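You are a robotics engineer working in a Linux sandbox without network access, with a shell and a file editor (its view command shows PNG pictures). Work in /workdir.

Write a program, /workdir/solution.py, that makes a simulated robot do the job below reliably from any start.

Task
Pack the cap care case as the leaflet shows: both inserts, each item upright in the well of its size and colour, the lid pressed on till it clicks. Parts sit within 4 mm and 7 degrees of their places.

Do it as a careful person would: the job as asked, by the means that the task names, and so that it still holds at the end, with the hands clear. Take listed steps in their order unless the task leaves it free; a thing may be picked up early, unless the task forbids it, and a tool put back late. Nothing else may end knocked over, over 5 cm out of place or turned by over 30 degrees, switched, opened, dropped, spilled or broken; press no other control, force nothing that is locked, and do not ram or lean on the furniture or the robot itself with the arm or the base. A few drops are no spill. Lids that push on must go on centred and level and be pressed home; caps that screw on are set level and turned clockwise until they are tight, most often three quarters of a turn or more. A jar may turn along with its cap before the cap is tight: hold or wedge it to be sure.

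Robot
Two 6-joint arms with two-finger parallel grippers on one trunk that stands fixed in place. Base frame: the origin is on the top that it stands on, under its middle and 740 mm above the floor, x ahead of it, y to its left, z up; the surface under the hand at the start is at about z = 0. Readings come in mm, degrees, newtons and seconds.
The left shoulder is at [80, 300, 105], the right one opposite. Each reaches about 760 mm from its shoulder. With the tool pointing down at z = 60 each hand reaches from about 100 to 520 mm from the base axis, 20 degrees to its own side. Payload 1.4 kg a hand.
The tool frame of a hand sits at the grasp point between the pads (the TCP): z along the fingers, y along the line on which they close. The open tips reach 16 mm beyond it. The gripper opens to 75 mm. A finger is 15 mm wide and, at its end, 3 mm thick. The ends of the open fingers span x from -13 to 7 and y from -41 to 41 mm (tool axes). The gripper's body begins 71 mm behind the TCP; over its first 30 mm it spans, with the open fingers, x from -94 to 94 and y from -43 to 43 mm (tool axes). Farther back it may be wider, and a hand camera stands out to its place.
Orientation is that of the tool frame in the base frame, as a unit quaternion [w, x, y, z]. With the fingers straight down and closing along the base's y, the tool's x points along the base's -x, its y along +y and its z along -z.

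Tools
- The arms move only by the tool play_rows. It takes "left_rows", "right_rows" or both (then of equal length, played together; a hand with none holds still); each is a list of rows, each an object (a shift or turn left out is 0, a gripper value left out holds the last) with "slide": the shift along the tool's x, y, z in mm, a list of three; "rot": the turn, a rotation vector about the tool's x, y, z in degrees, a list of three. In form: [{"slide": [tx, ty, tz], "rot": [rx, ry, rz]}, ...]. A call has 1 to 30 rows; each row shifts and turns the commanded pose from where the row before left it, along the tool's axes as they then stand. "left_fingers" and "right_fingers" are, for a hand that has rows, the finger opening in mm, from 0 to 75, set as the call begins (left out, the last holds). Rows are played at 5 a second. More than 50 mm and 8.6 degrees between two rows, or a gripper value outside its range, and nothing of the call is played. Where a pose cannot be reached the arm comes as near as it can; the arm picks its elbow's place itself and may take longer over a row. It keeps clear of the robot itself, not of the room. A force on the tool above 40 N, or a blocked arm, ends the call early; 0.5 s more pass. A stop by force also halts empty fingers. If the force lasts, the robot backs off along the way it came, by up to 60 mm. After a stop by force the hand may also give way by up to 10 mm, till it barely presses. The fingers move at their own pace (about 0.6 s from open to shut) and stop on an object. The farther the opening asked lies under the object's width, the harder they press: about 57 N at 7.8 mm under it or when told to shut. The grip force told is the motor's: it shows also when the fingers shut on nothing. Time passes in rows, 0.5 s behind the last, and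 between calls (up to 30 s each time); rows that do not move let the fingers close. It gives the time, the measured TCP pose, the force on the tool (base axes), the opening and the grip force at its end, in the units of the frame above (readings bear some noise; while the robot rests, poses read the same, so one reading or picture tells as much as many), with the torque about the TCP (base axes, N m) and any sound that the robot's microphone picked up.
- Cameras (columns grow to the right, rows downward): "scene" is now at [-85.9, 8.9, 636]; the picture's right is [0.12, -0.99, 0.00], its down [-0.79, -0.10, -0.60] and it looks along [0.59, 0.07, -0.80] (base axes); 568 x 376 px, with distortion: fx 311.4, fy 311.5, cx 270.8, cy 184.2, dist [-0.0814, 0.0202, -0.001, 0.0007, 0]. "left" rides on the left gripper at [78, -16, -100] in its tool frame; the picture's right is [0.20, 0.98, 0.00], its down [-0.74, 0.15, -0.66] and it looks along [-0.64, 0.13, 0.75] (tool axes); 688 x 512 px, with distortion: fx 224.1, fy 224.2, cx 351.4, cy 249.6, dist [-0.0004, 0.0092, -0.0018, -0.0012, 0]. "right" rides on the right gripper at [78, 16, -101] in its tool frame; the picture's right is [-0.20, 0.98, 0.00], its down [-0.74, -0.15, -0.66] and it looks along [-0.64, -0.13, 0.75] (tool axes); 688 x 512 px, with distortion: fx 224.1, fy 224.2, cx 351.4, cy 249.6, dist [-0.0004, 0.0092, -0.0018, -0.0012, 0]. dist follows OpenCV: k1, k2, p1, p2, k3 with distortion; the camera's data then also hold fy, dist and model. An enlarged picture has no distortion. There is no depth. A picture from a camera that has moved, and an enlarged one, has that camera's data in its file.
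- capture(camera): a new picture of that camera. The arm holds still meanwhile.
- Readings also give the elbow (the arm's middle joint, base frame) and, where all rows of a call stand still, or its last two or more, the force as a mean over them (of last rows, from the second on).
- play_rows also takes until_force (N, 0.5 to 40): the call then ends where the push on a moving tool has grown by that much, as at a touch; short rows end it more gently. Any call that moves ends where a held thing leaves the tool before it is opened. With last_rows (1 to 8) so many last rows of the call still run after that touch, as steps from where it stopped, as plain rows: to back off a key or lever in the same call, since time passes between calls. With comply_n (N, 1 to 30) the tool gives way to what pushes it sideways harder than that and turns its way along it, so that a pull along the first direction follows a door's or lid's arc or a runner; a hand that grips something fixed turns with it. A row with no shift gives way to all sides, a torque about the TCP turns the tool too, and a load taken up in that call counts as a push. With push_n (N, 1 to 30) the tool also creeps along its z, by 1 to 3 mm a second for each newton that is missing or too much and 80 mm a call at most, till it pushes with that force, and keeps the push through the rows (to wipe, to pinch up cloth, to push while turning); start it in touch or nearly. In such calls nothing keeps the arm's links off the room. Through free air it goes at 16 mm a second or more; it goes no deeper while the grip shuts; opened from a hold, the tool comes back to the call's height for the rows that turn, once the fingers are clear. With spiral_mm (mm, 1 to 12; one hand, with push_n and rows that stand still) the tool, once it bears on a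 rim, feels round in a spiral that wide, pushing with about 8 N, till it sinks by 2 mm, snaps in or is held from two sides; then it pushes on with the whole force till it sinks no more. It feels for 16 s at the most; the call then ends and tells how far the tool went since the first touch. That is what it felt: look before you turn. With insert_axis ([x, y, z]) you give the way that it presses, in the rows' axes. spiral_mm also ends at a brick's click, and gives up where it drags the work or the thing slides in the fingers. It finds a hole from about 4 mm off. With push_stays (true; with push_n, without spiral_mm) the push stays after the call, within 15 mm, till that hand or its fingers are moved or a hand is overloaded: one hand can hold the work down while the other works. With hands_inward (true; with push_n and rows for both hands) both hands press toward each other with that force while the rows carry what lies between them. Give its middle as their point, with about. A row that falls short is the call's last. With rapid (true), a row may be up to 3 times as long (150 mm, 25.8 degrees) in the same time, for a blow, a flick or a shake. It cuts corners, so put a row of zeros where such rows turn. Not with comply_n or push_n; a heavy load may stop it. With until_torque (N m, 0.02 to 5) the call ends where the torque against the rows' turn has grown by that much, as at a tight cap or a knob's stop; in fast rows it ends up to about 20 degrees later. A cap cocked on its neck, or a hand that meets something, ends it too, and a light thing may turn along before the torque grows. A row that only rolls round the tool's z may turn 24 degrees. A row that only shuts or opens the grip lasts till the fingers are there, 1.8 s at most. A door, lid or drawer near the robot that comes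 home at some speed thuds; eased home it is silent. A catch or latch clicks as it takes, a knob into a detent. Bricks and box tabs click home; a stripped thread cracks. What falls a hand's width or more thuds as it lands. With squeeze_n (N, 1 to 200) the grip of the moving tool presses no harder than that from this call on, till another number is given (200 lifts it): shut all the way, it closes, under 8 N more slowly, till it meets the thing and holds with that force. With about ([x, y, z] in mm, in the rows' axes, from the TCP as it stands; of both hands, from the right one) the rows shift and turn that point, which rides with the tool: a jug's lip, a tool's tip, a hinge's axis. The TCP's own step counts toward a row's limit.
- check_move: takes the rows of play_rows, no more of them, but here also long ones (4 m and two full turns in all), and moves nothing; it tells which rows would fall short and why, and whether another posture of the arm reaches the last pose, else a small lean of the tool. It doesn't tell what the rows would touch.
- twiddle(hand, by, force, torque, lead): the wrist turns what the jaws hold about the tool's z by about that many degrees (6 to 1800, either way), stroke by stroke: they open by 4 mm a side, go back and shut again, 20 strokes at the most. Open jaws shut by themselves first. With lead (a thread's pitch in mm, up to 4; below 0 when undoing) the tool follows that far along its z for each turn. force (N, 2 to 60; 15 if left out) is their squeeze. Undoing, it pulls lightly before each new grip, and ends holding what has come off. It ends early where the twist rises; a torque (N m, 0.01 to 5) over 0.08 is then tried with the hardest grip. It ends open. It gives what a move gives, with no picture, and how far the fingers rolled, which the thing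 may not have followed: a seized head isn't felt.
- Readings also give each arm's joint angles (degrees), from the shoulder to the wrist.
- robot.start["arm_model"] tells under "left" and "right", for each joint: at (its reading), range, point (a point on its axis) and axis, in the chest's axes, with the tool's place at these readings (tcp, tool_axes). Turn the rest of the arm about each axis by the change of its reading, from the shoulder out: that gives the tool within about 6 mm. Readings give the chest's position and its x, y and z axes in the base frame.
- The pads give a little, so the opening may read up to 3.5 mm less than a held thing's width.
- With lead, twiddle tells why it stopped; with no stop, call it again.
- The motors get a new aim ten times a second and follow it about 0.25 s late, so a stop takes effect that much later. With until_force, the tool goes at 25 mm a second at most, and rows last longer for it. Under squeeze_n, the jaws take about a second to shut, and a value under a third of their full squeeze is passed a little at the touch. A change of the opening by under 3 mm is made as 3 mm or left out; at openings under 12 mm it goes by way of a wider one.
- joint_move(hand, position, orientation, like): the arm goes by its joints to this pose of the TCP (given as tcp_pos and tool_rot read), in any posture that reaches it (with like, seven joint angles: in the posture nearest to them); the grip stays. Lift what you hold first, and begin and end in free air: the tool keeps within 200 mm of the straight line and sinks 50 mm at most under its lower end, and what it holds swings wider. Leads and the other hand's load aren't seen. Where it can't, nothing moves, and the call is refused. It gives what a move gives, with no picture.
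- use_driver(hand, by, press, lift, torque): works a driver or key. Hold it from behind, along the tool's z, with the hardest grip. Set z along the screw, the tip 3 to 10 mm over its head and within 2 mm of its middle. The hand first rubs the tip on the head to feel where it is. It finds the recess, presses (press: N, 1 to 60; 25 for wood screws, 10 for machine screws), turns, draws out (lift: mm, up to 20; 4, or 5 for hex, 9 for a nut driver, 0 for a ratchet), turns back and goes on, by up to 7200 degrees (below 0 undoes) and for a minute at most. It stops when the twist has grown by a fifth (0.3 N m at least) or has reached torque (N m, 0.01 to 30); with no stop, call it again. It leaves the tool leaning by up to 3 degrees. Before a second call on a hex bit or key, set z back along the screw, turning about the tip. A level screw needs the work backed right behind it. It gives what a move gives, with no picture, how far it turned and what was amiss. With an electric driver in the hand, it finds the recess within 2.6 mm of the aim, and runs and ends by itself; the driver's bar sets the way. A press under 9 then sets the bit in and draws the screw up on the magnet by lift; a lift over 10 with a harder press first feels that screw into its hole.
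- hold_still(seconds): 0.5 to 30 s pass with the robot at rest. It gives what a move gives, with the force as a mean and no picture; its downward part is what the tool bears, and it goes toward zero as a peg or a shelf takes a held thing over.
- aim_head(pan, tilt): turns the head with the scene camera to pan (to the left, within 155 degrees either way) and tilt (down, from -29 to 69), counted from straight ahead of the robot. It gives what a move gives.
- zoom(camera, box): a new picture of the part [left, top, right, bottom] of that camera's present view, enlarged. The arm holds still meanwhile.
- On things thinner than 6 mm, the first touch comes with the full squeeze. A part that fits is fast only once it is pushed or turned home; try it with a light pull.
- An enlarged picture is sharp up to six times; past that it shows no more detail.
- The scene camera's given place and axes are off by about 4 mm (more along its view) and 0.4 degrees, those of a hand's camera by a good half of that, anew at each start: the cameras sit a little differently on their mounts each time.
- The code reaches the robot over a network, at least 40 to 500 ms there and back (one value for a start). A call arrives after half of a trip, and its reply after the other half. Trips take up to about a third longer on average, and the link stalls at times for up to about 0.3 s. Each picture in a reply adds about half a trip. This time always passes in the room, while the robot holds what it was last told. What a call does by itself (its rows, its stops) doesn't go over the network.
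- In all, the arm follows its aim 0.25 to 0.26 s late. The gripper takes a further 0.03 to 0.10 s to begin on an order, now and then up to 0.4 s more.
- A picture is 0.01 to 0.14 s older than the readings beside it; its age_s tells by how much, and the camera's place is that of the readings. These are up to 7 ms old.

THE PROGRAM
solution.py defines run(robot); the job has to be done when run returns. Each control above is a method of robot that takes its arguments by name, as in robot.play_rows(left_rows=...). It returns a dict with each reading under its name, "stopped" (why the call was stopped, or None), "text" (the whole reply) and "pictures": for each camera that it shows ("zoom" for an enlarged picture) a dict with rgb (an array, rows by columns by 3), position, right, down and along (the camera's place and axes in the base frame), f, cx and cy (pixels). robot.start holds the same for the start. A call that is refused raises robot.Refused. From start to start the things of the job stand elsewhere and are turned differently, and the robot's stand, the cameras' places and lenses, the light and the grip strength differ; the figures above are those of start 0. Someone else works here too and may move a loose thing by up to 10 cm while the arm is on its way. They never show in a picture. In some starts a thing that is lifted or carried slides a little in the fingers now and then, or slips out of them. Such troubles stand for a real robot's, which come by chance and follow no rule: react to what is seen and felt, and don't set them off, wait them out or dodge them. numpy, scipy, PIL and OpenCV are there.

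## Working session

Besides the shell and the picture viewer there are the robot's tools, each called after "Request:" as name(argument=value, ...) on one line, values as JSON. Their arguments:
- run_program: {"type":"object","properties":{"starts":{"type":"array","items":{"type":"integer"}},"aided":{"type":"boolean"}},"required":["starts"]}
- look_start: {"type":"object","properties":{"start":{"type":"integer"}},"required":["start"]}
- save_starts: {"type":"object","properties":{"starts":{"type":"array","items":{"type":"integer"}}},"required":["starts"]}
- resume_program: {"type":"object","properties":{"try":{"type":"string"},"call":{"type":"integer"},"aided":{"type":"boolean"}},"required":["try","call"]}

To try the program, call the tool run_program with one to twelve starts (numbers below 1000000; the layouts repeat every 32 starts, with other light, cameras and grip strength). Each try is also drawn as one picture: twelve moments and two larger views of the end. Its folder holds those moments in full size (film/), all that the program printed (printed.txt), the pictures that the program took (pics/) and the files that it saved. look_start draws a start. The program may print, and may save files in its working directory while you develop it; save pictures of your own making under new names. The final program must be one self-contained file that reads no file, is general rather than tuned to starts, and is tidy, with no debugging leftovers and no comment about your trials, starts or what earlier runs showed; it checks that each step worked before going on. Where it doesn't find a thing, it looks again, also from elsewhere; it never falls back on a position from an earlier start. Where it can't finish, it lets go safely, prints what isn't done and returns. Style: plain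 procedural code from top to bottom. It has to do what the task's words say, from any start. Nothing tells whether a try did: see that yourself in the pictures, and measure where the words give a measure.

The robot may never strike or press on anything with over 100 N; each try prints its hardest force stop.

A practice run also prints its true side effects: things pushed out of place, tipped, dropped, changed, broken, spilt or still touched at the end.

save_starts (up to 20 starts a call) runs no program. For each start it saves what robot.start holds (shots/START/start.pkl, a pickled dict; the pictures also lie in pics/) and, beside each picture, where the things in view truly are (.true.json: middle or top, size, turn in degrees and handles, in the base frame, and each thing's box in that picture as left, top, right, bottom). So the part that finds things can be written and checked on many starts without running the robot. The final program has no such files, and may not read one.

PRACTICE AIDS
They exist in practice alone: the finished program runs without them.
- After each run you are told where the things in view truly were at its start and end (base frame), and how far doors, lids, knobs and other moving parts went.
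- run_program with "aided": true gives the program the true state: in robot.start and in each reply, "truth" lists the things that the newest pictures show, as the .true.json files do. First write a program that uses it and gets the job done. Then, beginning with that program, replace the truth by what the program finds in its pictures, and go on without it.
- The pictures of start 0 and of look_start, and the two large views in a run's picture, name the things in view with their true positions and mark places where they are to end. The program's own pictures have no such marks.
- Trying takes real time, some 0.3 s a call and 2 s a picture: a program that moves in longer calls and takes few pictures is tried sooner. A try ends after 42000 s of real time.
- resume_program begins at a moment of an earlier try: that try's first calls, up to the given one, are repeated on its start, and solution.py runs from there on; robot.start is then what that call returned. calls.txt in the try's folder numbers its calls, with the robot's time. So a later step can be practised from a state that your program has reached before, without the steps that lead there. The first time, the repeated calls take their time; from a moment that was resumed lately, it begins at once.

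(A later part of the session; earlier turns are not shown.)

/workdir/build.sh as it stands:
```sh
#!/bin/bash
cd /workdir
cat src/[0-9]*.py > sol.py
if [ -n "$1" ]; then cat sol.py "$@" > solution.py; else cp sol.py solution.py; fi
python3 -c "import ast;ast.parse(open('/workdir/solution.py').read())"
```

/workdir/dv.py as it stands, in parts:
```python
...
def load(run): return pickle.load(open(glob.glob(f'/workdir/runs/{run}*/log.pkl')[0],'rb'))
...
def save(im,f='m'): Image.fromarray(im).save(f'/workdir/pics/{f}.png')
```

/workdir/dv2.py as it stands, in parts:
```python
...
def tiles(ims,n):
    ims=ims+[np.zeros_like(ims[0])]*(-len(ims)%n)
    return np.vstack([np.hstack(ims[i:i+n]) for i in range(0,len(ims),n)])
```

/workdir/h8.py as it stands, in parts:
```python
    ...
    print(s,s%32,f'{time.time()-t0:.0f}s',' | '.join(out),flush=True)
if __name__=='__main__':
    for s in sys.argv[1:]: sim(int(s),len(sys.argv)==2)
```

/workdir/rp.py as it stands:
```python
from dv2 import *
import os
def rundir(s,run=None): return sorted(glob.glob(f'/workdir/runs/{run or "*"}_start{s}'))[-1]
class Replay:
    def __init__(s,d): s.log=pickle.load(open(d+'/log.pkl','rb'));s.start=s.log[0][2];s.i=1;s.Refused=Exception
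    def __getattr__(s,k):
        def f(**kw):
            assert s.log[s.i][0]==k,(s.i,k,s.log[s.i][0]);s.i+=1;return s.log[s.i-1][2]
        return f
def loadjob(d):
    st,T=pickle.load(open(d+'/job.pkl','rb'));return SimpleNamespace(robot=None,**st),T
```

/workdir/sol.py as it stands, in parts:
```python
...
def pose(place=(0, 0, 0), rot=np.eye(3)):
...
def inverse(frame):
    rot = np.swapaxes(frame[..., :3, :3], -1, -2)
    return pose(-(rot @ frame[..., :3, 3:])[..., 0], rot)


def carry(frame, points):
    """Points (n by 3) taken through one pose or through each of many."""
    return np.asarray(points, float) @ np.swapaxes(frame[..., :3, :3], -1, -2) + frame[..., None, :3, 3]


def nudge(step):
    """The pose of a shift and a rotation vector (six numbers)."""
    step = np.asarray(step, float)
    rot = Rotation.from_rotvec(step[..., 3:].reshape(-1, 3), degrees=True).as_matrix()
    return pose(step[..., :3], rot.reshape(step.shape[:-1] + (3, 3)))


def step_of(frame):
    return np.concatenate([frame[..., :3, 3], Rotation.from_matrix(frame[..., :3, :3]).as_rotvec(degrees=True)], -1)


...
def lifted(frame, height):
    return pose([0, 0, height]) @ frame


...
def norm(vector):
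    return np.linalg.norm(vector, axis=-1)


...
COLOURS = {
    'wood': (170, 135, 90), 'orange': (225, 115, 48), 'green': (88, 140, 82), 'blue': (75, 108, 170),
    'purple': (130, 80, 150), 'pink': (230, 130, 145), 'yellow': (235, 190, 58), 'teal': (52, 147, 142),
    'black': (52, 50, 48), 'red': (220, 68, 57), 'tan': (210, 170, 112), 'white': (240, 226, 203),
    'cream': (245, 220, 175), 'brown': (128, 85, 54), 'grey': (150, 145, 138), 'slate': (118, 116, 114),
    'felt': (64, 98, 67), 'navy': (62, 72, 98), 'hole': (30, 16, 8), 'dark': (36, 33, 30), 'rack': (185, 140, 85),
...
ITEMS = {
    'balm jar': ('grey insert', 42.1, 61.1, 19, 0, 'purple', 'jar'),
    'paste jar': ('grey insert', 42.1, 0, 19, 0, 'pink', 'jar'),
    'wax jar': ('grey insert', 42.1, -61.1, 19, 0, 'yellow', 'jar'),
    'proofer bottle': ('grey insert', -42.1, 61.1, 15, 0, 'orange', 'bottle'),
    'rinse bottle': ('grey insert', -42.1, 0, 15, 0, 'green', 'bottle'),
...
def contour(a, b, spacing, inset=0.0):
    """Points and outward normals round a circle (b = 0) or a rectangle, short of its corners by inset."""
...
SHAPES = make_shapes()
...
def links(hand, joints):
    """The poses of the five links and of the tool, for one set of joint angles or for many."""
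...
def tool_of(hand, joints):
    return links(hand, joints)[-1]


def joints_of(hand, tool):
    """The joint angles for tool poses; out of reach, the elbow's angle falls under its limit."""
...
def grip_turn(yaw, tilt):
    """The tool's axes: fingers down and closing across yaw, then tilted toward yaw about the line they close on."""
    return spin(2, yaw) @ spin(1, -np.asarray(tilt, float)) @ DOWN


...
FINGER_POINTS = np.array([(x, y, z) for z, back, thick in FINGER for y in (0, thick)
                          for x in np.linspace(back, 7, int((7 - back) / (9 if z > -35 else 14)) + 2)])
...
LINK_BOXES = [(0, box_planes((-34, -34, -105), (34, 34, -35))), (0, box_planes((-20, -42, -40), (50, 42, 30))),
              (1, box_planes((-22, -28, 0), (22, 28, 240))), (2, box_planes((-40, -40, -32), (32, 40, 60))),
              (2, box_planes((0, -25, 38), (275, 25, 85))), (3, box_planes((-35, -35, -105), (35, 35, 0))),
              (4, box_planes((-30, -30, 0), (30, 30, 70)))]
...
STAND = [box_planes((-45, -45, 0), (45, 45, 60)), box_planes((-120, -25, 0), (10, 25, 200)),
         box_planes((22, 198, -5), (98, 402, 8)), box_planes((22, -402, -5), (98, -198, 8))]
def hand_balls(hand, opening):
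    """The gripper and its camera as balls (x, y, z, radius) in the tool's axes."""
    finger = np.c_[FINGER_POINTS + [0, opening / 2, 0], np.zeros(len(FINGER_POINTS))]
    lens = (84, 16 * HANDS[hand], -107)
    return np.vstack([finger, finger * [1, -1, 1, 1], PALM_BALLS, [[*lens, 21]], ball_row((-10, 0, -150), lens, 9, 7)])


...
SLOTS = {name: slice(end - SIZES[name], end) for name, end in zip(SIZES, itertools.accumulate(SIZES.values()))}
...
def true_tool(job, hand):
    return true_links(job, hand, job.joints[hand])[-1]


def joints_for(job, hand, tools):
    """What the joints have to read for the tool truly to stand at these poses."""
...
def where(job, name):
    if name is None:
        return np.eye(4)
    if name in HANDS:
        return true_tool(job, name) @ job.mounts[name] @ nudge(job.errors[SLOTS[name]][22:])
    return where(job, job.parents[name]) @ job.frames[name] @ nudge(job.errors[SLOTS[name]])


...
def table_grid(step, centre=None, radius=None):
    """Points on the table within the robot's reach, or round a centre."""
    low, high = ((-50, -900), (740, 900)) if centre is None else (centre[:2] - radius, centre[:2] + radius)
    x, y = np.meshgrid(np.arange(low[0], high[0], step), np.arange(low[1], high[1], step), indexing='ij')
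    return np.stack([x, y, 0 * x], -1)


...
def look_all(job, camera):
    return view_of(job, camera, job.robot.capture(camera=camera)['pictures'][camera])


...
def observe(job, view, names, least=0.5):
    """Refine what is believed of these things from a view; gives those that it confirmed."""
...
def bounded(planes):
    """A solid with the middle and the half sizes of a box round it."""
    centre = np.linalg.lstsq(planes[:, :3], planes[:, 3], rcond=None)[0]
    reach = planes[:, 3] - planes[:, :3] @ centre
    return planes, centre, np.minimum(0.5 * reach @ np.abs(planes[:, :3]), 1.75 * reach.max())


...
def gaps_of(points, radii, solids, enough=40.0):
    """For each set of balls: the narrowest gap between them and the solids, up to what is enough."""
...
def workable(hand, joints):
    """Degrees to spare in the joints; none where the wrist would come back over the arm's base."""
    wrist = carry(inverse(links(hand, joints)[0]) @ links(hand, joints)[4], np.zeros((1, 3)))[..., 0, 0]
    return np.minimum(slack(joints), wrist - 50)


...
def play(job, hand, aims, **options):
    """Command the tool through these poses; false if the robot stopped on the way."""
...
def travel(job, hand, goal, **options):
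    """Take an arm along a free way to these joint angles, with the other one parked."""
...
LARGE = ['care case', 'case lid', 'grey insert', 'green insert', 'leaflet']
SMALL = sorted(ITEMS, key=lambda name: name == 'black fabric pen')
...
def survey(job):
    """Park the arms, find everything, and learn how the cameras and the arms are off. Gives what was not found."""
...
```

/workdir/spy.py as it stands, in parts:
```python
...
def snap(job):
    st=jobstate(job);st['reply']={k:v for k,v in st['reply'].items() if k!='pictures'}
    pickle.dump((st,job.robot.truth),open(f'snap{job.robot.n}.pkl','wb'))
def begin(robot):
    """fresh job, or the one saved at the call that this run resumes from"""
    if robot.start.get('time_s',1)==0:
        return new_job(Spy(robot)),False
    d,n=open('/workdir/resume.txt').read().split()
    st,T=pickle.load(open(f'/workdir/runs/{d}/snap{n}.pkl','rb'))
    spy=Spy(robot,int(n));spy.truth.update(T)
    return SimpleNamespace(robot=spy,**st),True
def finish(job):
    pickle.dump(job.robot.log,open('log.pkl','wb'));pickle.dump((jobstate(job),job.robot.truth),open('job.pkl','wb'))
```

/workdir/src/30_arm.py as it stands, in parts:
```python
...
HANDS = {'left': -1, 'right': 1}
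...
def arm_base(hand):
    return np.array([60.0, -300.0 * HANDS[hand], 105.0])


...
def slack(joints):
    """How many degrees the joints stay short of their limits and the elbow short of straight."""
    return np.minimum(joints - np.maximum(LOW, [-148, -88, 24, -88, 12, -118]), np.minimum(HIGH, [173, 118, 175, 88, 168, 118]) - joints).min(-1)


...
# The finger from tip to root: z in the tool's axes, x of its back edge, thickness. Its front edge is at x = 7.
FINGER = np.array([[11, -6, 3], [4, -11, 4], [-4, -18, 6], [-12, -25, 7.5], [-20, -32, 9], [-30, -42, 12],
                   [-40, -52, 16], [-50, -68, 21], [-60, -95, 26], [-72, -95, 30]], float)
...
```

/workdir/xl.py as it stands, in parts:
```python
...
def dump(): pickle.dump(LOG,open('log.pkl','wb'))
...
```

```bash
cd /workdir && head -22 runs/018_start32/printed.txt
```

```text
snap 33
arrive read-cmd [-1.3 -0.1  1.3] dq [ 0.  -0.6  0.7 -0.4  0.1 -0.4] F [-2.7, 0.2, -0.9] seen-model [-0. -0. -0.] q 0.80
still read-cmd [-1.3 -0.1  1.4] dq [ 0.  -0.6  0.7 -0.4  0.1 -0.4] F [-2.4, 0.9, -1.0] seen-model [-0.  -0.1  0. ] q 0.80
ax0 +1 read-cmd [-0.4  0.5  0.9] dq [ 0.1 -0.4  0.5 -0.4  0.1 -0.3] F [-7.5, 0.1, -3.0] seen-model [-0.2 -0.3 -0.2] q 0.81
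ax0 +1 read-cmd [-1.1  0.3  1.4] dq [ 0.  -0.7  0.9 -0.6 -0.1 -0.4] F [-1.8, 0.3, -0.1] seen-model [-0.1 -0.3 -0.1] q 0.81
ax0 +1 read-cmd [0.  0.1 1.3] dq [ 0.1 -0.4  0.5 -0.5  0.1 -0.4] F [-2.5, -0.9, -0.7] seen-model [-0.1 -0.3  0.1] q 0.81
ax0 +1 read-cmd [ 0.  -0.5  1.9] dq [ 0.  -0.6  0.6 -0.5  0.2 -0.3] F [3.7, 0.2, 0.0] seen-model [-0.1 -0.   0.1] q 0.81
ax0 -1 read-cmd [ 0.3 -0.3  0.5] dq [ 0.  -0.2  0.3 -0.3  0.1 -0.1] F [-6.4, 2.0, -1.3] seen-model [ 0.3 -0.4  0.3] q 0.81
ax0 -1 read-cmd [ 0.9 -0.4  0.5] dq [-0.   0.1 -0.2 -0.   0.  -0.1] F [3.6, 0.8, 2.4] seen-model [ 0.2 -0.1 -0. ] q 0.81
ax0 -1 read-cmd [-0.1  0.3 -1.3] dq [ 0.1  0.2  0.  -0.   0.2 -0. ] F [1.3, -1.0, 1.2] seen-model [ 0.1 -0.4 -0.3] q 0.80
ax0 -1 read-cmd [ 0.9  0.3 -1.3] dq [ 0.   0.4 -0.4  0.2 -0.  -0.1] F [1.5, -0.2, 0.4] seen-model [ 0.1 -0.4 -0.3] q 0.80
ax0 -1 read-cmd [ 0.5  0.3 -2.4] dq [ 0.1  0.5 -0.3  0.1  0.1 -0. ] F [4.1, -0.2, 1.8] seen-model [ 0.  -0.3 -0.3] q 0.79
ax0 -1 read-cmd [-0.3  0.2 -1.9] dq [ 0.1  0.4 -0.3  0.3  0.1 -0.1] F [1.6, -1.2, -0.1] seen-model [ 0.2 -0.  -0.4] q 0.79
ax0 -1 read-cmd [ 0.2  1.9 -2.3] dq [ 0.2  0.5 -0.3  0.3  0.   0. ] F [-4.1, 0.2, -2.0] seen-model [-0.  -0.5 -0.2] q 0.79
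ax0 -1 read-cmd [ 0.4  1.2 -2. ] dq [ 0.2  0.4 -0.3  0.2 -0.  -0.1] F [5.4, -0.7, 0.5] seen-model [ 0.  -1.2 -0.5] q 0.79
ax0 +4 read-cmd [-0.4  0.5  2.7] dq [ 0.1 -0.5  0.3 -0.1 -0.  -0.1] F [-2.4, 0.4, -0.6] seen-model [ 0.  -0.6  0.1] q 0.81
ax1 +1 read-cmd [ 0.1 -0.3  1.2] dq [-0.  -0.1 -0.   0.  -0.  -0.2] F [-2.4, 0.5, -0.4] seen-model [-0.1 -1.  -0.1] q 0.80
ax1 +1 read-cmd [0.4 0.2 1.1] dq [ 0.  -0.2  0.1 -0.2  0.  -0.2] F [-1.3, -0.7, -1.5] seen-model [-0.3 -2.3 -0.1] q 0.80
ax1 +1 read-cmd [ 0.4 -0.7  0.9] dq [-0.1  0.1 -0.3  0.2 -0.1 -0.2] F [-1.8, -0.8, -0.7] seen-model [-0.2 -2.3 -0. ] q 0.80
ax1 +1 read-cmd [ 0.5 -0.8  1.2] dq [-0.1  0.1 -0.4  0.3  0.  -0.1] F [-2.5, 0.3, -0.7] seen-model [-0.3 -1.9  0.1] q 0.80
ax1 -1 read-cmd [ 0.2 -0.8  1.2] dq [-0.1 -0.1 -0.1  0.   0.   0. ] F [-0.5, 0.3, 0.3] seen-model [ 0.2  0.  -0.1] q 0.81
ax1 -1 read-cmd [0.1 1.2 1.1] dq [ 0.2 -0.2  0.  -0.   0.1  0.1] F [-6.5, -0.3, -1.5] seen-model [-0.1 -1.3  0.3] q 0.80
```

```bash
cd /workdir
cat > e10.py <<'EOF'
def glide(job, hand, tool, pace, **options):
    start, goal = job.aims[hand], tool_of(hand, joints_for(job, hand, tool))
    step = step_of(inverse(start) @ goal)
    count = int(max(norm(step[:3]) / pace, norm(step[3:]) / 4)) + 1
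    return play(job, hand, start @ nudge(np.outer(np.arange(1, count + 1) / count, step)), **options)
def run(robot):
    job,res=begin(robot)
    try:
        if not res: survey(job);snap(job);print('snap',job.robot.n)
        for hand,x,y,tilt,op in (('right',290,-330,0,75),('right',290,-330,0,20),('right',420,-330,35,20),('right',290,-330,-30,20),('left',190,330,0,20)):
            tool=pose([x,y,0],grip_turn(0,tilt))
            print(travel(job,hand,joints_for(job,hand,lifted(tool,90)),fingers=op))
            v=look_all(job,hand);print(observe(job,v,SMALL+LARGE[:4]))
            glide(job,hand,lifted(tool,28),15)
            v=look_all(job,hand);print(observe(job,v,SMALL+LARGE[:4]))
            glide(job,hand,lifted(tool,0),1.2,until_force=8)
            t=true_tool(job,hand);print(hand,tilt,op,'z',t[2,3].round(1),'tip model',carry(t,FINGER_POINTS)[:,2].min().round(1),job.reply['stopped'],job.reply[hand+'_ft_force'])
            v=look_all(job,hand);print(observe(job,v,SMALL+LARGE[:4]))
            t=true_tool(job,hand);print('   after look z',t[2,3].round(1),'tip model',carry(t,FINGER_POINTS)[:,2].min().round(1),'seat',job.errors[SLOTS[hand]][22:],np.sqrt(np.diag(job.cov))[SLOTS[hand]][22:])
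            glide(job,hand,lifted(tool,90),20)
    finally: finish(job)
EOF
./build.sh spy.py e10.py; echo "018_start32 33" > resume.txt
```

```text
(no output)
```

Request:
resume_program(try="018_start32", call=33, aided=true)

```text
start 32: the program ran to its end; ended at 129 s after 36 calls; force stops 0; side effects: none; picture: runs/019_start32/film.png
truly, at the start (base frame, mm): care case middle [349.0, 182.0, 16.0], turned -91.0 degrees; grey insert middle [533.0, -165.0, 21.0], turned -93.0 degrees; wash bottle middle [171.0, 244.0, 39.0], turned 99.0 degrees; rinse bottle middle [493.0, 334.0, 39.0], turned -136.0 degrees; proofer bottle middle [239.0, 504.0, 39.0], turned -73.0 degrees; wax jar middle [324.0, 600.0, 22.0], turned 83.0 degrees; balm jar middle [329.0, 396.0, 22.0], turned 19.0 degrees; green insert middle [548.0, -349.0, 21.0], turned -90.0 degrees; red fabric pen middle [342.0, -100.0, 44.0], turned -79.0 degrees; black fabric pen middle [351.0, -144.0, 44.0], turned -79.0 degrees; purple fabric pen middle [360.0, -188.0, 44.0], turned -79.0 degrees; teal fabric pen middle [369.0, -232.0, 44.0], turned -79.0 degrees; suede eraser middle [154.0, 67.0, 22.0], turned -112.0 degrees; sweatband tape middle [150.0, -108.0, 21.0], turned 87.0 degrees; felt brush middle [188.0, -297.0, 22.0], turned 178.0 degrees; stain soap middle [142.0, -205.0, 22.0], turned 37.0 degrees
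truly, at the end (base frame, mm): care case middle [349.0, 182.0, 16.0], turned -91.0 degrees; grey insert middle [533.0, -165.0, 21.0], turned -93.0 degrees; wash bottle middle [171.0, 244.0, 39.0], turned 99.0 degrees; rinse bottle middle [493.0, 334.0, 39.0], turned -136.0 degrees; proofer bottle middle [239.0, 504.0, 39.0], turned -73.0 degrees; wax jar middle [324.0, 600.0, 22.0], turned 83.0 degrees; paste jar middle [186.0, 387.0, 22.0], turned 6.0 degrees; green insert middle [548.0, -349.0, 21.0], turned -90.0 degrees; red fabric pen middle [342.0, -100.0, 44.0], turned -79.0 degrees; black fabric pen middle [351.0, -144.0, 44.0], turned -79.0 degrees; purple fabric pen middle [360.0, -188.0, 44.0], turned -79.0 degrees; teal fabric pen middle [369.0, -232.0, 44.0], turned -79.0 degrees; suede eraser middle [154.0, 67.0, 22.0], turned -112.0 degrees; sweatband tape middle [150.0, -108.0, 21.0], turned 87.0 degrees; felt brush middle [188.0, -297.0, 22.0], turned 178.0 degrees; stain soap middle [142.0, -205.0, 22.0], turned 37.0 degrees
True
['purple fabric pen', 'black fabric pen', 'green insert']
['purple fabric pen']
right 0 75 z 15.5 tip model 4.5 stopped in row 20 (right hand): the force on the tool changed by as much as was asked; the commanded pose now lies on the row's line, as far along as the tool got [0.7, -0.3, 0.8]
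['purple fabric pen']
   after look z 15.8 tip model 4.8 seat [1.5 0.5 1.2 0.1 0.1 0. ] [1.1 1.3 1.7 0.2 0.2 0.2]
True
['teal fabric pen', 'purple fabric pen', 'black fabric pen', 'grey insert']
['teal fabric pen', 'purple fabric pen']
right 0 20 z 14.6 tip model 3.6 stopped in row 19 (right hand): the force on the tool changed by as much as was asked; the commanded pose now lies on the row's line, as far along as the tool got [1.2, 0.7, 0.9]
['teal fabric pen', 'purple fabric pen']
   after look z 14.8 tip model 3.8 seat [1.6 0.6 1.  0.1 0.1 0. ] [1.1 1.2 1.7 0.2 0.2 0.2]
True
['teal fabric pen', 'grey insert', 'green insert']
[]
right 35 20 z 15.1 tip model 2.1 stopped in row 18 (right hand): the force on the tool changed by as much as was asked; the commanded pose now lies on the row's line, as far along as the tool got [-0.1, 0.6, 0.7]
[]
   after look z 15.3 tip model 2.3 seat [0.9 0.4 0.5 0.1 0.1 0.1] [0.9 1.  1.3 0.2 0.2 0.2]
True
['felt brush', 'teal fabric pen', 'purple fabric pen', 'black fabric pen', 'grey insert']
['teal fabric pen']
right -30 20 z 17.8 tip model 5.3 stopped in row 14 (right hand): the force on the tool changed by as much as was asked; the commanded pose now lies on the row's line, as far along as the tool got [0.2, -0.1, -0.2]
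['teal fabric pen']
   after look z 17.8 tip model 5.3 seat [0.9 0.6 0.5 0.1 0.1 0.1] [0.9 0.9 1.2 0.2 0.2 0.2]
True
['paste jar', 'wax jar', 'proofer bottle', 'wash bottle', 'care case']
['paste jar', 'wax jar', 'proofer bottle', 'wash bottle', 'care case']
left 0 20 z 79.8 tip model 68.7 None [1.0, 0.7, 0.7]
['paste jar', 'wax jar', 'proofer bottle', 'wash bottle', 'care case']
   after look z 80.6 tip model 69.5 seat [-1.3  0.9  1.   0.  -0.1  0. ] [1.  1.3 1.7 0.2 0.2 0.2]
```

```bash
cd /workdir && python3 - <<'EOF'
from rp import *
log=pickle.load(open('runs/019_start32/log.pkl','rb'))
for k,kw,r in log[-7:]:
    if k=='play_rows': print(len(kw['left_rows']),r['stopped'],r['left_tcp_pos'],r['left_joint angles'],[l for l in r['text'].split('\n') if not l.startswith(('left_','right_','chest','head','time'))])
for z in (90,28,0): print(joints_of('left',pose([190,330,z],grip_turn(0,0))))
EOF
tail -8 runs/019_start32/calls.txt
```

```text
21 None [187.6, 333.4, 89.1] [-10.1, -21.6, 0.0, 130.1, 71.3, 91.3, -8.9] ["left joints allow a turn about the tool's z of: [120.0, -140.0]"]
5 None [185.5, 333.1, 81.5] [-10.1, -21.6, 0.0, 132.0, 69.8, 91.3, -9.0] ["left hand out of reach, approached as far as the arm can: row 1 (row 1: the arm would meet the robot's body; short by 5.0 mm and 0.0 degrees)", "left joints allow a turn about the tool's z of: [120.0, -140.0]"]
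30 None [186.1, 333.1, 79.9] [-10.1, -21.6, 0.0, 132.2, 69.3, 91.3, -9.0] ["left joints allow a turn about the tool's z of: [120.0, -140.0]"]
1 None [188.6, 333.2, 88.0] [-9.8, -21.3, 0.0, 130.2, 70.9, 91.5, -8.5] ["left joints allow a turn about the tool's z of: [120.0, -140.0]"]
[ -9.78 -21.04 129.6   71.44  90.    -9.78]
[ -9.78 -17.57 141.84  55.73  90.    -9.78]
[ -9.78 -14.25 146.57  47.68  90.    -9.78]
62 115.5 s play_rows
63 120.3 s play_rows
64 120.4 s capture
65 121.4 s play_rows
66 121.5 s capture
67 128.3 s play_rows
68 128.4 s capture
69 129.4 s play_rows
```

```bash
cd /workdir
python3 - <<'EOF'
p='/workdir/src/30_arm.py';s=open(p).read()
s=s.replace("FINGER = np.array([[11, -6, 3], [4, -11, 4], [-4, -18, 6]","FINGER = np.array([[16, -9, 3], [6, -13, 4], [-4, -19, 6]")
open(p,'w').write(s)
EOF
cat > e11.py <<'EOF'
def run(robot):
    job,res=begin(robot);out=[]
    try:
        rnd=np.random.default_rng(0)
        for hand in HANDS:
            j0=joints_of(hand,pose(arm_base(hand)*[1,1,0]+[300,0,150],grip_turn(0,10)))
            print(travel(job,hand,j0,fingers=50))
            n=0
            while n<110:
                r=rnd.uniform(40,170);az=rnd.uniform(-100,100);yaw=az+rnd.uniform(-120,120);tilt=rnd.uniform(-45,45)
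                t=pose(arm_base(hand)*[1,1,0]+[r*np.cos(np.radians(az)),r*np.sin(np.radians(az)),rnd.uniform(40,130)],grip_turn(yaw,tilt))
                j=joints_of(hand,t)
                if slack(j)<3 or workable(hand,j)<-30: continue
                n+=1
                mid=j0.copy();mid[[0,4,5]]=j[[0,4,5]]
                js=np.vstack([np.linspace(j0,mid,7),np.linspace(mid,j,25)[1:]]);T=tool_of(hand,js);T[0]=job.aims[hand]
                rows=[dict(slide=s[:3].tolist(),rot=s[3:].tolist()) for s in step_of(inverse(T[:-1])@T[1:])]
                rep=robot.check_move(**{hand+'_rows':rows});out.append((hand,js[1:],rep['text']))
                if n<4 and hand=='left': print(list(rep.keys()),rep['text'][:600])
    finally: pickle.dump(out,open('chk.pkl','wb'))
EOF
./build.sh spy.py e11.py
```

```text
(no output)
```

Request:
resume_program(try="018_start32", call=33, aided=true)

```text
start 32: the program ran to its end; ended at 106 s after 224 calls; force stops 0; side effects: none; picture: runs/020_start32/film.png
truly, at the start (base frame, mm): care case middle [349.0, 182.0, 16.0], turned -91.0 degrees; grey insert middle [533.0, -165.0, 21.0], turned -93.0 degrees; wash bottle middle [171.0, 244.0, 39.0], turned 99.0 degrees; rinse bottle middle [493.0, 334.0, 39.0], turned -136.0 degrees; proofer bottle middle [239.0, 504.0, 39.0], turned -73.0 degrees; wax jar middle [324.0, 600.0, 22.0], turned 83.0 degrees; balm jar middle [329.0, 396.0, 22.0], turned 19.0 degrees; green insert middle [548.0, -349.0, 21.0], turned -90.0 degrees; red fabric pen middle [342.0, -100.0, 44.0], turned -79.0 degrees; black fabric pen middle [351.0, -144.0, 44.0], turned -79.0 degrees; purple fabric pen middle [360.0, -188.0, 44.0], turned -79.0 degrees; teal fabric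 pen middle [369.0, -232.0, 44.0], turned -79.0 degrees; suede eraser middle [154.0, 67.0, 22.0], turned -112.0 degrees; sweatband tape middle [150.0, -108.0, 21.0], turned 87.0 degrees; felt brush middle [188.0, -297.0, 22.0], turned 178.0 degrees; stain soap middle [142.0, -205.0, 22.0], turned 37.0 degrees
truly, at the end (base frame, mm): care case middle [349.0, 182.0, 16.0], turned -91.0 degrees; grey insert middle [533.0, -165.0, 21.0], turned -93.0 degrees; wash bottle middle [171.0, 244.0, 39.0], turned 99.0 degrees; rinse bottle middle [493.0, 334.0, 39.0], turned -136.0 degrees; balm jar middle [329.0, 396.0, 22.0], turned 19.0 degrees; green insert middle [548.0, -349.0, 21.0], turned -90.0 degrees; red fabric pen middle [342.0, -100.0, 44.0], turned -79.0 degrees; black fabric pen middle [351.0, -144.0, 44.0], turned -79.0 degrees; purple fabric pen middle [360.0, -188.0, 44.0], turned -79.0 degrees; teal fabric pen middle [369.0, -232.0, 44.0], turned -79.0 degrees; suede eraser middle [154.0, 67.0, 22.0], turned -112.0 degrees; sweatband tape middle [150.0, -108.0, 21.0], turned 87.0 degrees; felt brush middle [188.0, -297.0, 22.0], turned 178.0 degrees; stain soap middle [142.0, -205.0, 22.0], turned 37.0 degrees; lint refill middle [244.0, -123.0, 30.0], turned -5.0 degrees; case lid middle [546.0, 555.0, 47.0], turned -60.0 degrees
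True
['stopped', 'text', 'every row is in reach', 'truth', 'pictures'] every row is in reach
['stopped', 'text', 'every row is in reach', 'truth', 'pictures'] every row is in reach
['stopped', 'text', 'left hand would fall short', 'truth', 'pictures'] left hand would fall short: row 29, 30 (row 29: the arm would meet the robot's body; short by 9.0 mm and 1.0 degrees; no clear posture reaches the last pose from here)
True
```

```bash
cd /workdir && cat > k1.py <<'EOF'
from rp import *
import re,collections
out=pickle.load(open('runs/020_start32/chk.pkl','rb'))
job,T=loadjob('runs/018_start32');job.errors[:]=0
print(collections.Counter(re.sub(r'[\d.]+','N',re.search(r'\(row \d+: ([^;]*)',t).group(1)) if 'short' in t else 'ok' for h,j,t in out))
def selfgap(hand,j,op=50):
    fr=links(hand,j);b=hand_balls(hand,op);o=[]
    for link,box in LINK_BOXES[:3]:
        o.append(gaps_of(carry(inverse(fr[link])@fr[-1],b[:,:3]),b[:,3],[bounded(box)],150.))
    o.append(gaps_of(carry(fr[-1],b[:,:3]),b[:,3],[bounded(x) for x in STAND],150.))
    return np.stack(o,-1)
R=[]
for h,j,t in out:
    g=selfgap(h,j)
    if 'short' in t:
        i=int(re.search(r'\(row (\d+)',t).group(1))-1
        R.append((g[i].min(),h[0],g[i],g[i-1].min(),j[i].round(0),re.search(r'\(row \d+: ([^;]*)',t).group(1)[-14:]))
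for r in sorted(R,key=lambda r:-r[0])[:40]: print(r[1],r[2].round(0),round(r[3]),r[4],r[5])
print(len(R),sorted(round(selfgap(h,j).min()) for h,j,t in out if 'short' not in t)[:40])
EOF
python3 k1.py
```

```text
Counter({'ok': 125, "the arm would meet the robot's body": 95})
r [57. 41. 33. 41.] 37 [-116.   16.  122.   83.   79.   11.] e robot's body
l [58. 42. 35. 30.] 30 [ 54.  17. 123.  80.  78.  13.] e robot's body
l [41. 25. 27. 27.] 27 [-39.  -3. 136.  70. 109. -35.] e robot's body
r [46. 18. 32. 41.] 27 [-87. -34. 140.  74.  71. -94.] e robot's body
r [44. 28. 18. 45.] 25 [-134.  -10.  133.   76.   79.   19.] e robot's body
r [33. 17. 31. 39.] 28 [ 22.  -6. 136.  74.  72.  31.] e robot's body
r [58. 28. 16. 23.] 22 [-64.   4. 130.  73. 100. -15.] e robot's body
l [84. 19. 16. 98.] 23 [ 19. -42. 134.  61.  85. -10.] e robot's body
r [61. 28. 13. 25.] 19 [-72.   2. 130.  73.  95.  -8.] e robot's body
l [62. 30. 13. 25.] 19 [ 77.  -2. 131.  73.  88.   4.] e robot's body
r [58. 42. 12. 49.] 18 [-80. -10. 130.  76.  87.   7.] e robot's body
r [22. 14. 10. 24.] 10 [-67.  -4. 138.  73.  78.  15.] e robot's body
l [ 75.  14.  10. 104.] 18 [-107.  -49.  135.   65.   68.  -28.] e robot's body
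r [36. 10. 21. 32.] 19 [-44. -31. 144.  74. 127. 104.] e robot's body
l [24.  9. 16. 44.] 16 [ 45. -23. 139.  75.  85.  21.] e robot's body
l [26.  9. 17. 39.] 18 [ 37. -24. 140.  73.  98. -35.] e robot's body
l [27.  9. 16. 82.] 17 [ -8. -32. 132.  83.  87.  31.] e robot's body
l [19.  8. 21. 29.] 18 [-37. -14. 140.  73.  80.  22.] e robot's body
l [38.  8. 23. 60.] 16 [ -5. -40. 139.  80.  96.  93.] e robot's body
r [57. 32.  7. 33.] 14 [-83.  -5. 132.  73.  92.  -3.] e robot's body
r [33.  7. 19. 35.] 14 [-51. -30. 145.  77. 131. 111.] e robot's body
r [62. 37.  6. 88.] 14 [-65. -36. 131.  76.  89.  -7.] e robot's body
r [22.  6. 14. 82.] 16 [ 24. -29. 132.  84.  83.  38.] e robot's body
r [67. 19.  6. 81.] 13 [-85. -42. 135.  67.  79. -26.] e robot's body
l [ 71.   6.  12. 106.] 13 [  9. -37. 137.  58.  91.   2.] e robot's body
l [29.  5. 18. 87.] 12 [-66. -40. 133.  83.  86. -52.] e robot's body
r [71. 25.  5. 90.] 12 [-59. -44. 134.  68.  83. -16.] e robot's body
r [19.  5. 14. 26.] 15 [-14.  -9. 143.  71. 112. -31.] e robot's body
r [79. 24.  5. 77.] 13 [ 14. -33. 135.  67.  90.  -1.] e robot's body
r [48. 32.  4. 82.] 10 [ 46. -27. 130.  81.  91.  -6.] e robot's body
l [64. 44.  4. 60.] 10 [ 88. -22. 132.  75.  90.  -3.] e robot's body
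l [19.  3. 10. 66.] 13 [ 38.  -9. 131.  84.  82.  15.] e robot's body
r [79. 14.  3. 83.] 10 [-47. -45. 137.  64.  91.   2.] e robot's body
r [29.  3. 16. 50.] 12 [ -9. -33. 140.  74.  87.  44.] e robot's body
l [28. 12.  2. 43.] 8 [-34.  -5. 134.  78. 102. -19.] e robot's body
l [27.  2. 15. 35.] 10 [ 31. -32. 143.  71.  89.  34.] e robot's body
r [43. 27.  2. 69.] 7 [-73. -20. 131.  80.  91.  -6.] e robot's body
l [ 60.  26.   2. 112.] 9 [-91. -57. 133.  73.  77. -18.] e robot's body
l [30.  1. 17. 72.] 9 [  8. -44. 137.  82.  68. -76.] e robot's body
l [22.  1. 14. 53.] 9 [-92. -29. 140.  76.  80.  46.] e robot's body
95 [-11, -10, -8, -8, -5, -1, -1, 0, 0, 0, 0, 1, 1, 4, 6, 6, 6, 6, 7, 7, 8, 8, 9, 9, 10, 10, 10, 11, 11, 12, 13, 14, 14, 14, 16, 16, 16, 17, 18, 18]
```

```bash
cd /workdir && cat >> k1.py <<'EOF'
print()
OK=[];BAD=[]
for h,j,t in out:
    i=int(re.search(r'\(row (\d+)',t).group(1))-1 if 'short' in t else 30
    OK+= [(h,x) for x in j[max(i-12,0):i]]
    if i<30: BAD.append((h,j[i]))
def feats(h,j):
    fr=links(h,j);c=carry(fr[-1],[[84,16*HANDS[h],-107],[0,0,0],[-80,0,-85]])
    return np.r_[carry(inverse(fr[1]),c[:1])[0],carry(inverse(fr[0]),c).ravel()]
import cv2
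im=np.full((700,1400,3),255,np.uint8)
for L,col,r in ((OK,(0,160,0),1),(BAD,(255,0,0),4)):
    for h,j in L:
        f=feats(h,j)
        cv2.circle(im,(int(50+2*np.hypot(f[0],f[1])),int(600-2*f[2])),r,col,-1)
        if abs(j[5])<50: cv2.circle(im,(int(700+(j[2]-100)*12),int(650-(j[3]-30)*10)),r,col,-1)
save(im,'pics/m.png') if 0 else cv2.imwrite('pics/m.png',im[...,::-1])
for h,j in sorted(BAD,key=lambda b:-selfgap(*b).min())[:12]: print(j.round(0),feats(h,j).round(0))
EOF
python3 k1.py | tail -12
```

```text
[-116.   16.  122.   83.   79.   11.] [ 76.  51. 124. 127.  51.  98. 114.  40. -38. 226.   8. -28.]
[ 54.  17. 123.  80.  78.  13.] [ 78. -56. 116. 130. -56.  87. 116. -45. -49. 226. -10. -40.]
[-39.  -3. 136.  70. 109. -35.] [ 61.  76.  81.  78.  76.  83. 103.  78. -51. 190.   7. -18.]
[-87. -34. 140.  74.  71. -94.] [  99. -102.  -24.  116. -102.   35.  126.   13.  -38.  122.   61.   68.]
[-134.  -10.  133.   76.   79.   19.] [ 60.  67.  90.  63.  67.  99.  99.  46. -31. 195.   4.  20.]
[ 22.  -6. 136.  74.  72.  31.] [ 74.  94.  89.  84.  94.  96.  94.  73. -39. 184.   7.  -4.]
[-64.   4. 130.  73. 100. -15.] [ 59. -28.  84.  85. -28.  79. 114. -41. -54. 219.  -5. -17.]
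[ 19. -42. 134.  61.  85. -10.] [ 59.   0.  42.  36.   0.  70. 160.  -8.  13. 193. -14. 125.]
[-72.   2. 130.  73.  95.  -8.] [ 56.  -6.  81.  79.  -6.  79. 112. -19. -53. 219.  -2. -10.]
[ 77.  -2. 131.  73.  88.   4.] [ 56. -27.  79.  73. -27.  81. 110.  -9. -50. 216.  -0.   0.]
[-80. -10. 130.  76.  87.   7.] [ 55.  34.  88.  58.  34.  97. 107.  13. -30. 206.  -0.  30.]
[-67.  -4. 138.  73.  78.  15.] [ 44.  59.  79.  59.  59.  82.  78.  46. -53. 182.   8. -17.]
```

View /workdir/pics/m.png

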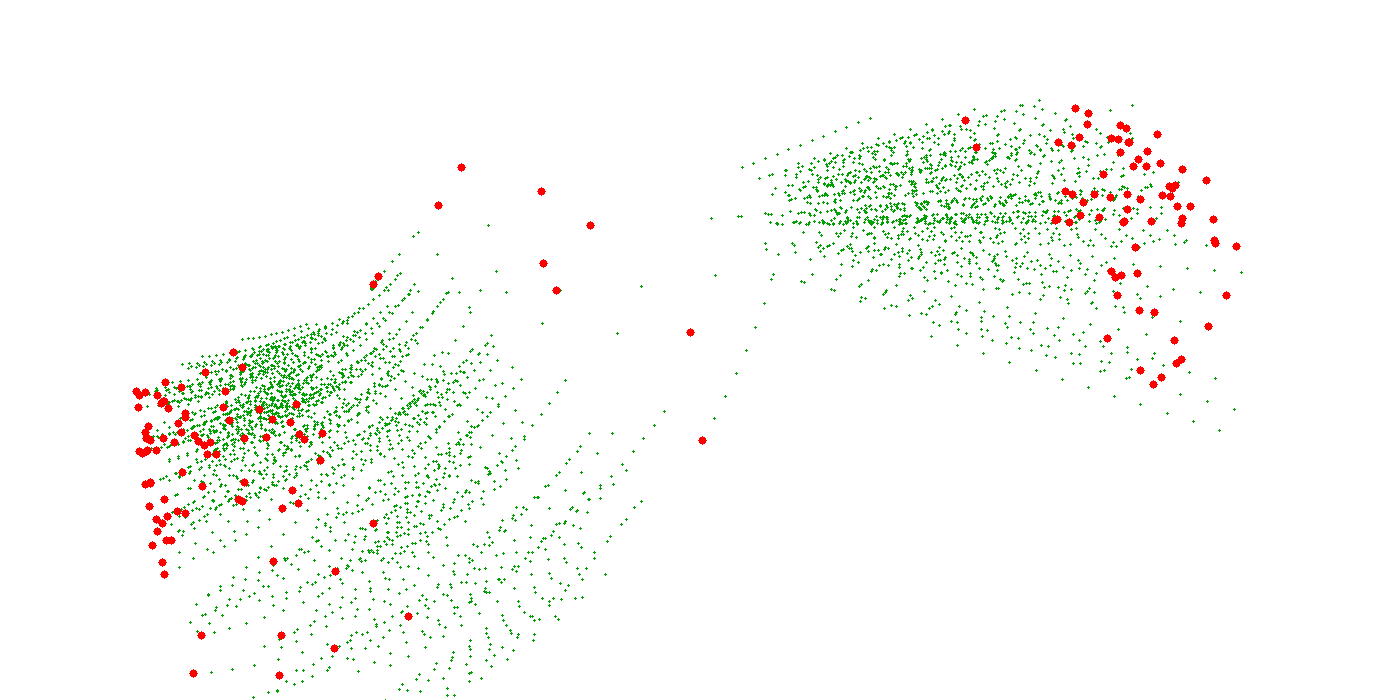

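```bash
cd /workdir
cat > mp.py <<'EOF'
from rp import *
def draw(job,k=0.42,extra=(),title=''):
    W,H=int(1650*k),int(800*k);im=np.full((H,W,3),235,np.uint8)
    P=lambda p:np.int32(np.round(np.c_[(780-p[:,1])*k,(760-p[:,0])*k]))
    g=table_grid(10).reshape(-1,3)
    for p in P(g[(job.bare<-0.5).ravel()]): cv2.circle(im,tuple(map(int,p)),1,(200,200,200),-1)
    for n in job.frames:
        sh=SHAPES[n];a,b=sh['a'],sh['b']
        pts=contour(a,0,3)[0] if b==0 else np.array([[a,b,0],[-a,b,0],[-a,-b,0],[a,-b,0]],float)
        if n=='leaflet': pts=np.array([[-23.5,-110,0],[125,-110,0],[125,310,0],[-23.5,310,0]],float)
        col=COLOURS[ITEMS[n][5]] if n in ITEMS else COLOURS[sh['patch'][3]] if sh['patch'] else (150,100,50)
        f=where(job,n)
        cv2.polylines(im,[P(carry(f,pts))],True,(0,0,0),1)
        if n not in('case lid','leaflet'): cv2.fillPoly(im,[P(carry(f,pts))],col)
        if n in LARGE[:4]: cv2.polylines(im,[P(carry(f,[[0,0,0],[0,-b,0]]))],False,(255,0,0),1)
    for h in HANDS: cv2.circle(im,tuple(map(int,P(arm_base(h)[None])[0])),int(40*k),(0,0,0),-1)
    for pts in extra: cv2.polylines(im,[P(pts)],True,(255,0,255),1)
    cv2.polylines(im,[P(np.array([[0,job.walls[1][1,3],0],[-job.walls[0][3,3],job.walls[1][1,3],0],[-job.walls[0][3,3],800,0]]))],False,(0,0,0),2)
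    cv2.putText(im,title,(5,H-8),0,.6,(0,0,0),1)
    return im
if __name__=='__main__':
    cv2.imwrite('pics/m.png',tiles([draw(loadjob(rundir(int(s),'01[567]'))[0],title=f'{s} ({int(s)%32})') for s in sys.argv[1:]],2)[...,::-1])
EOF
python3 mp.py 44 47 53 56 57 32 42 34
```

```text
(no output)
```

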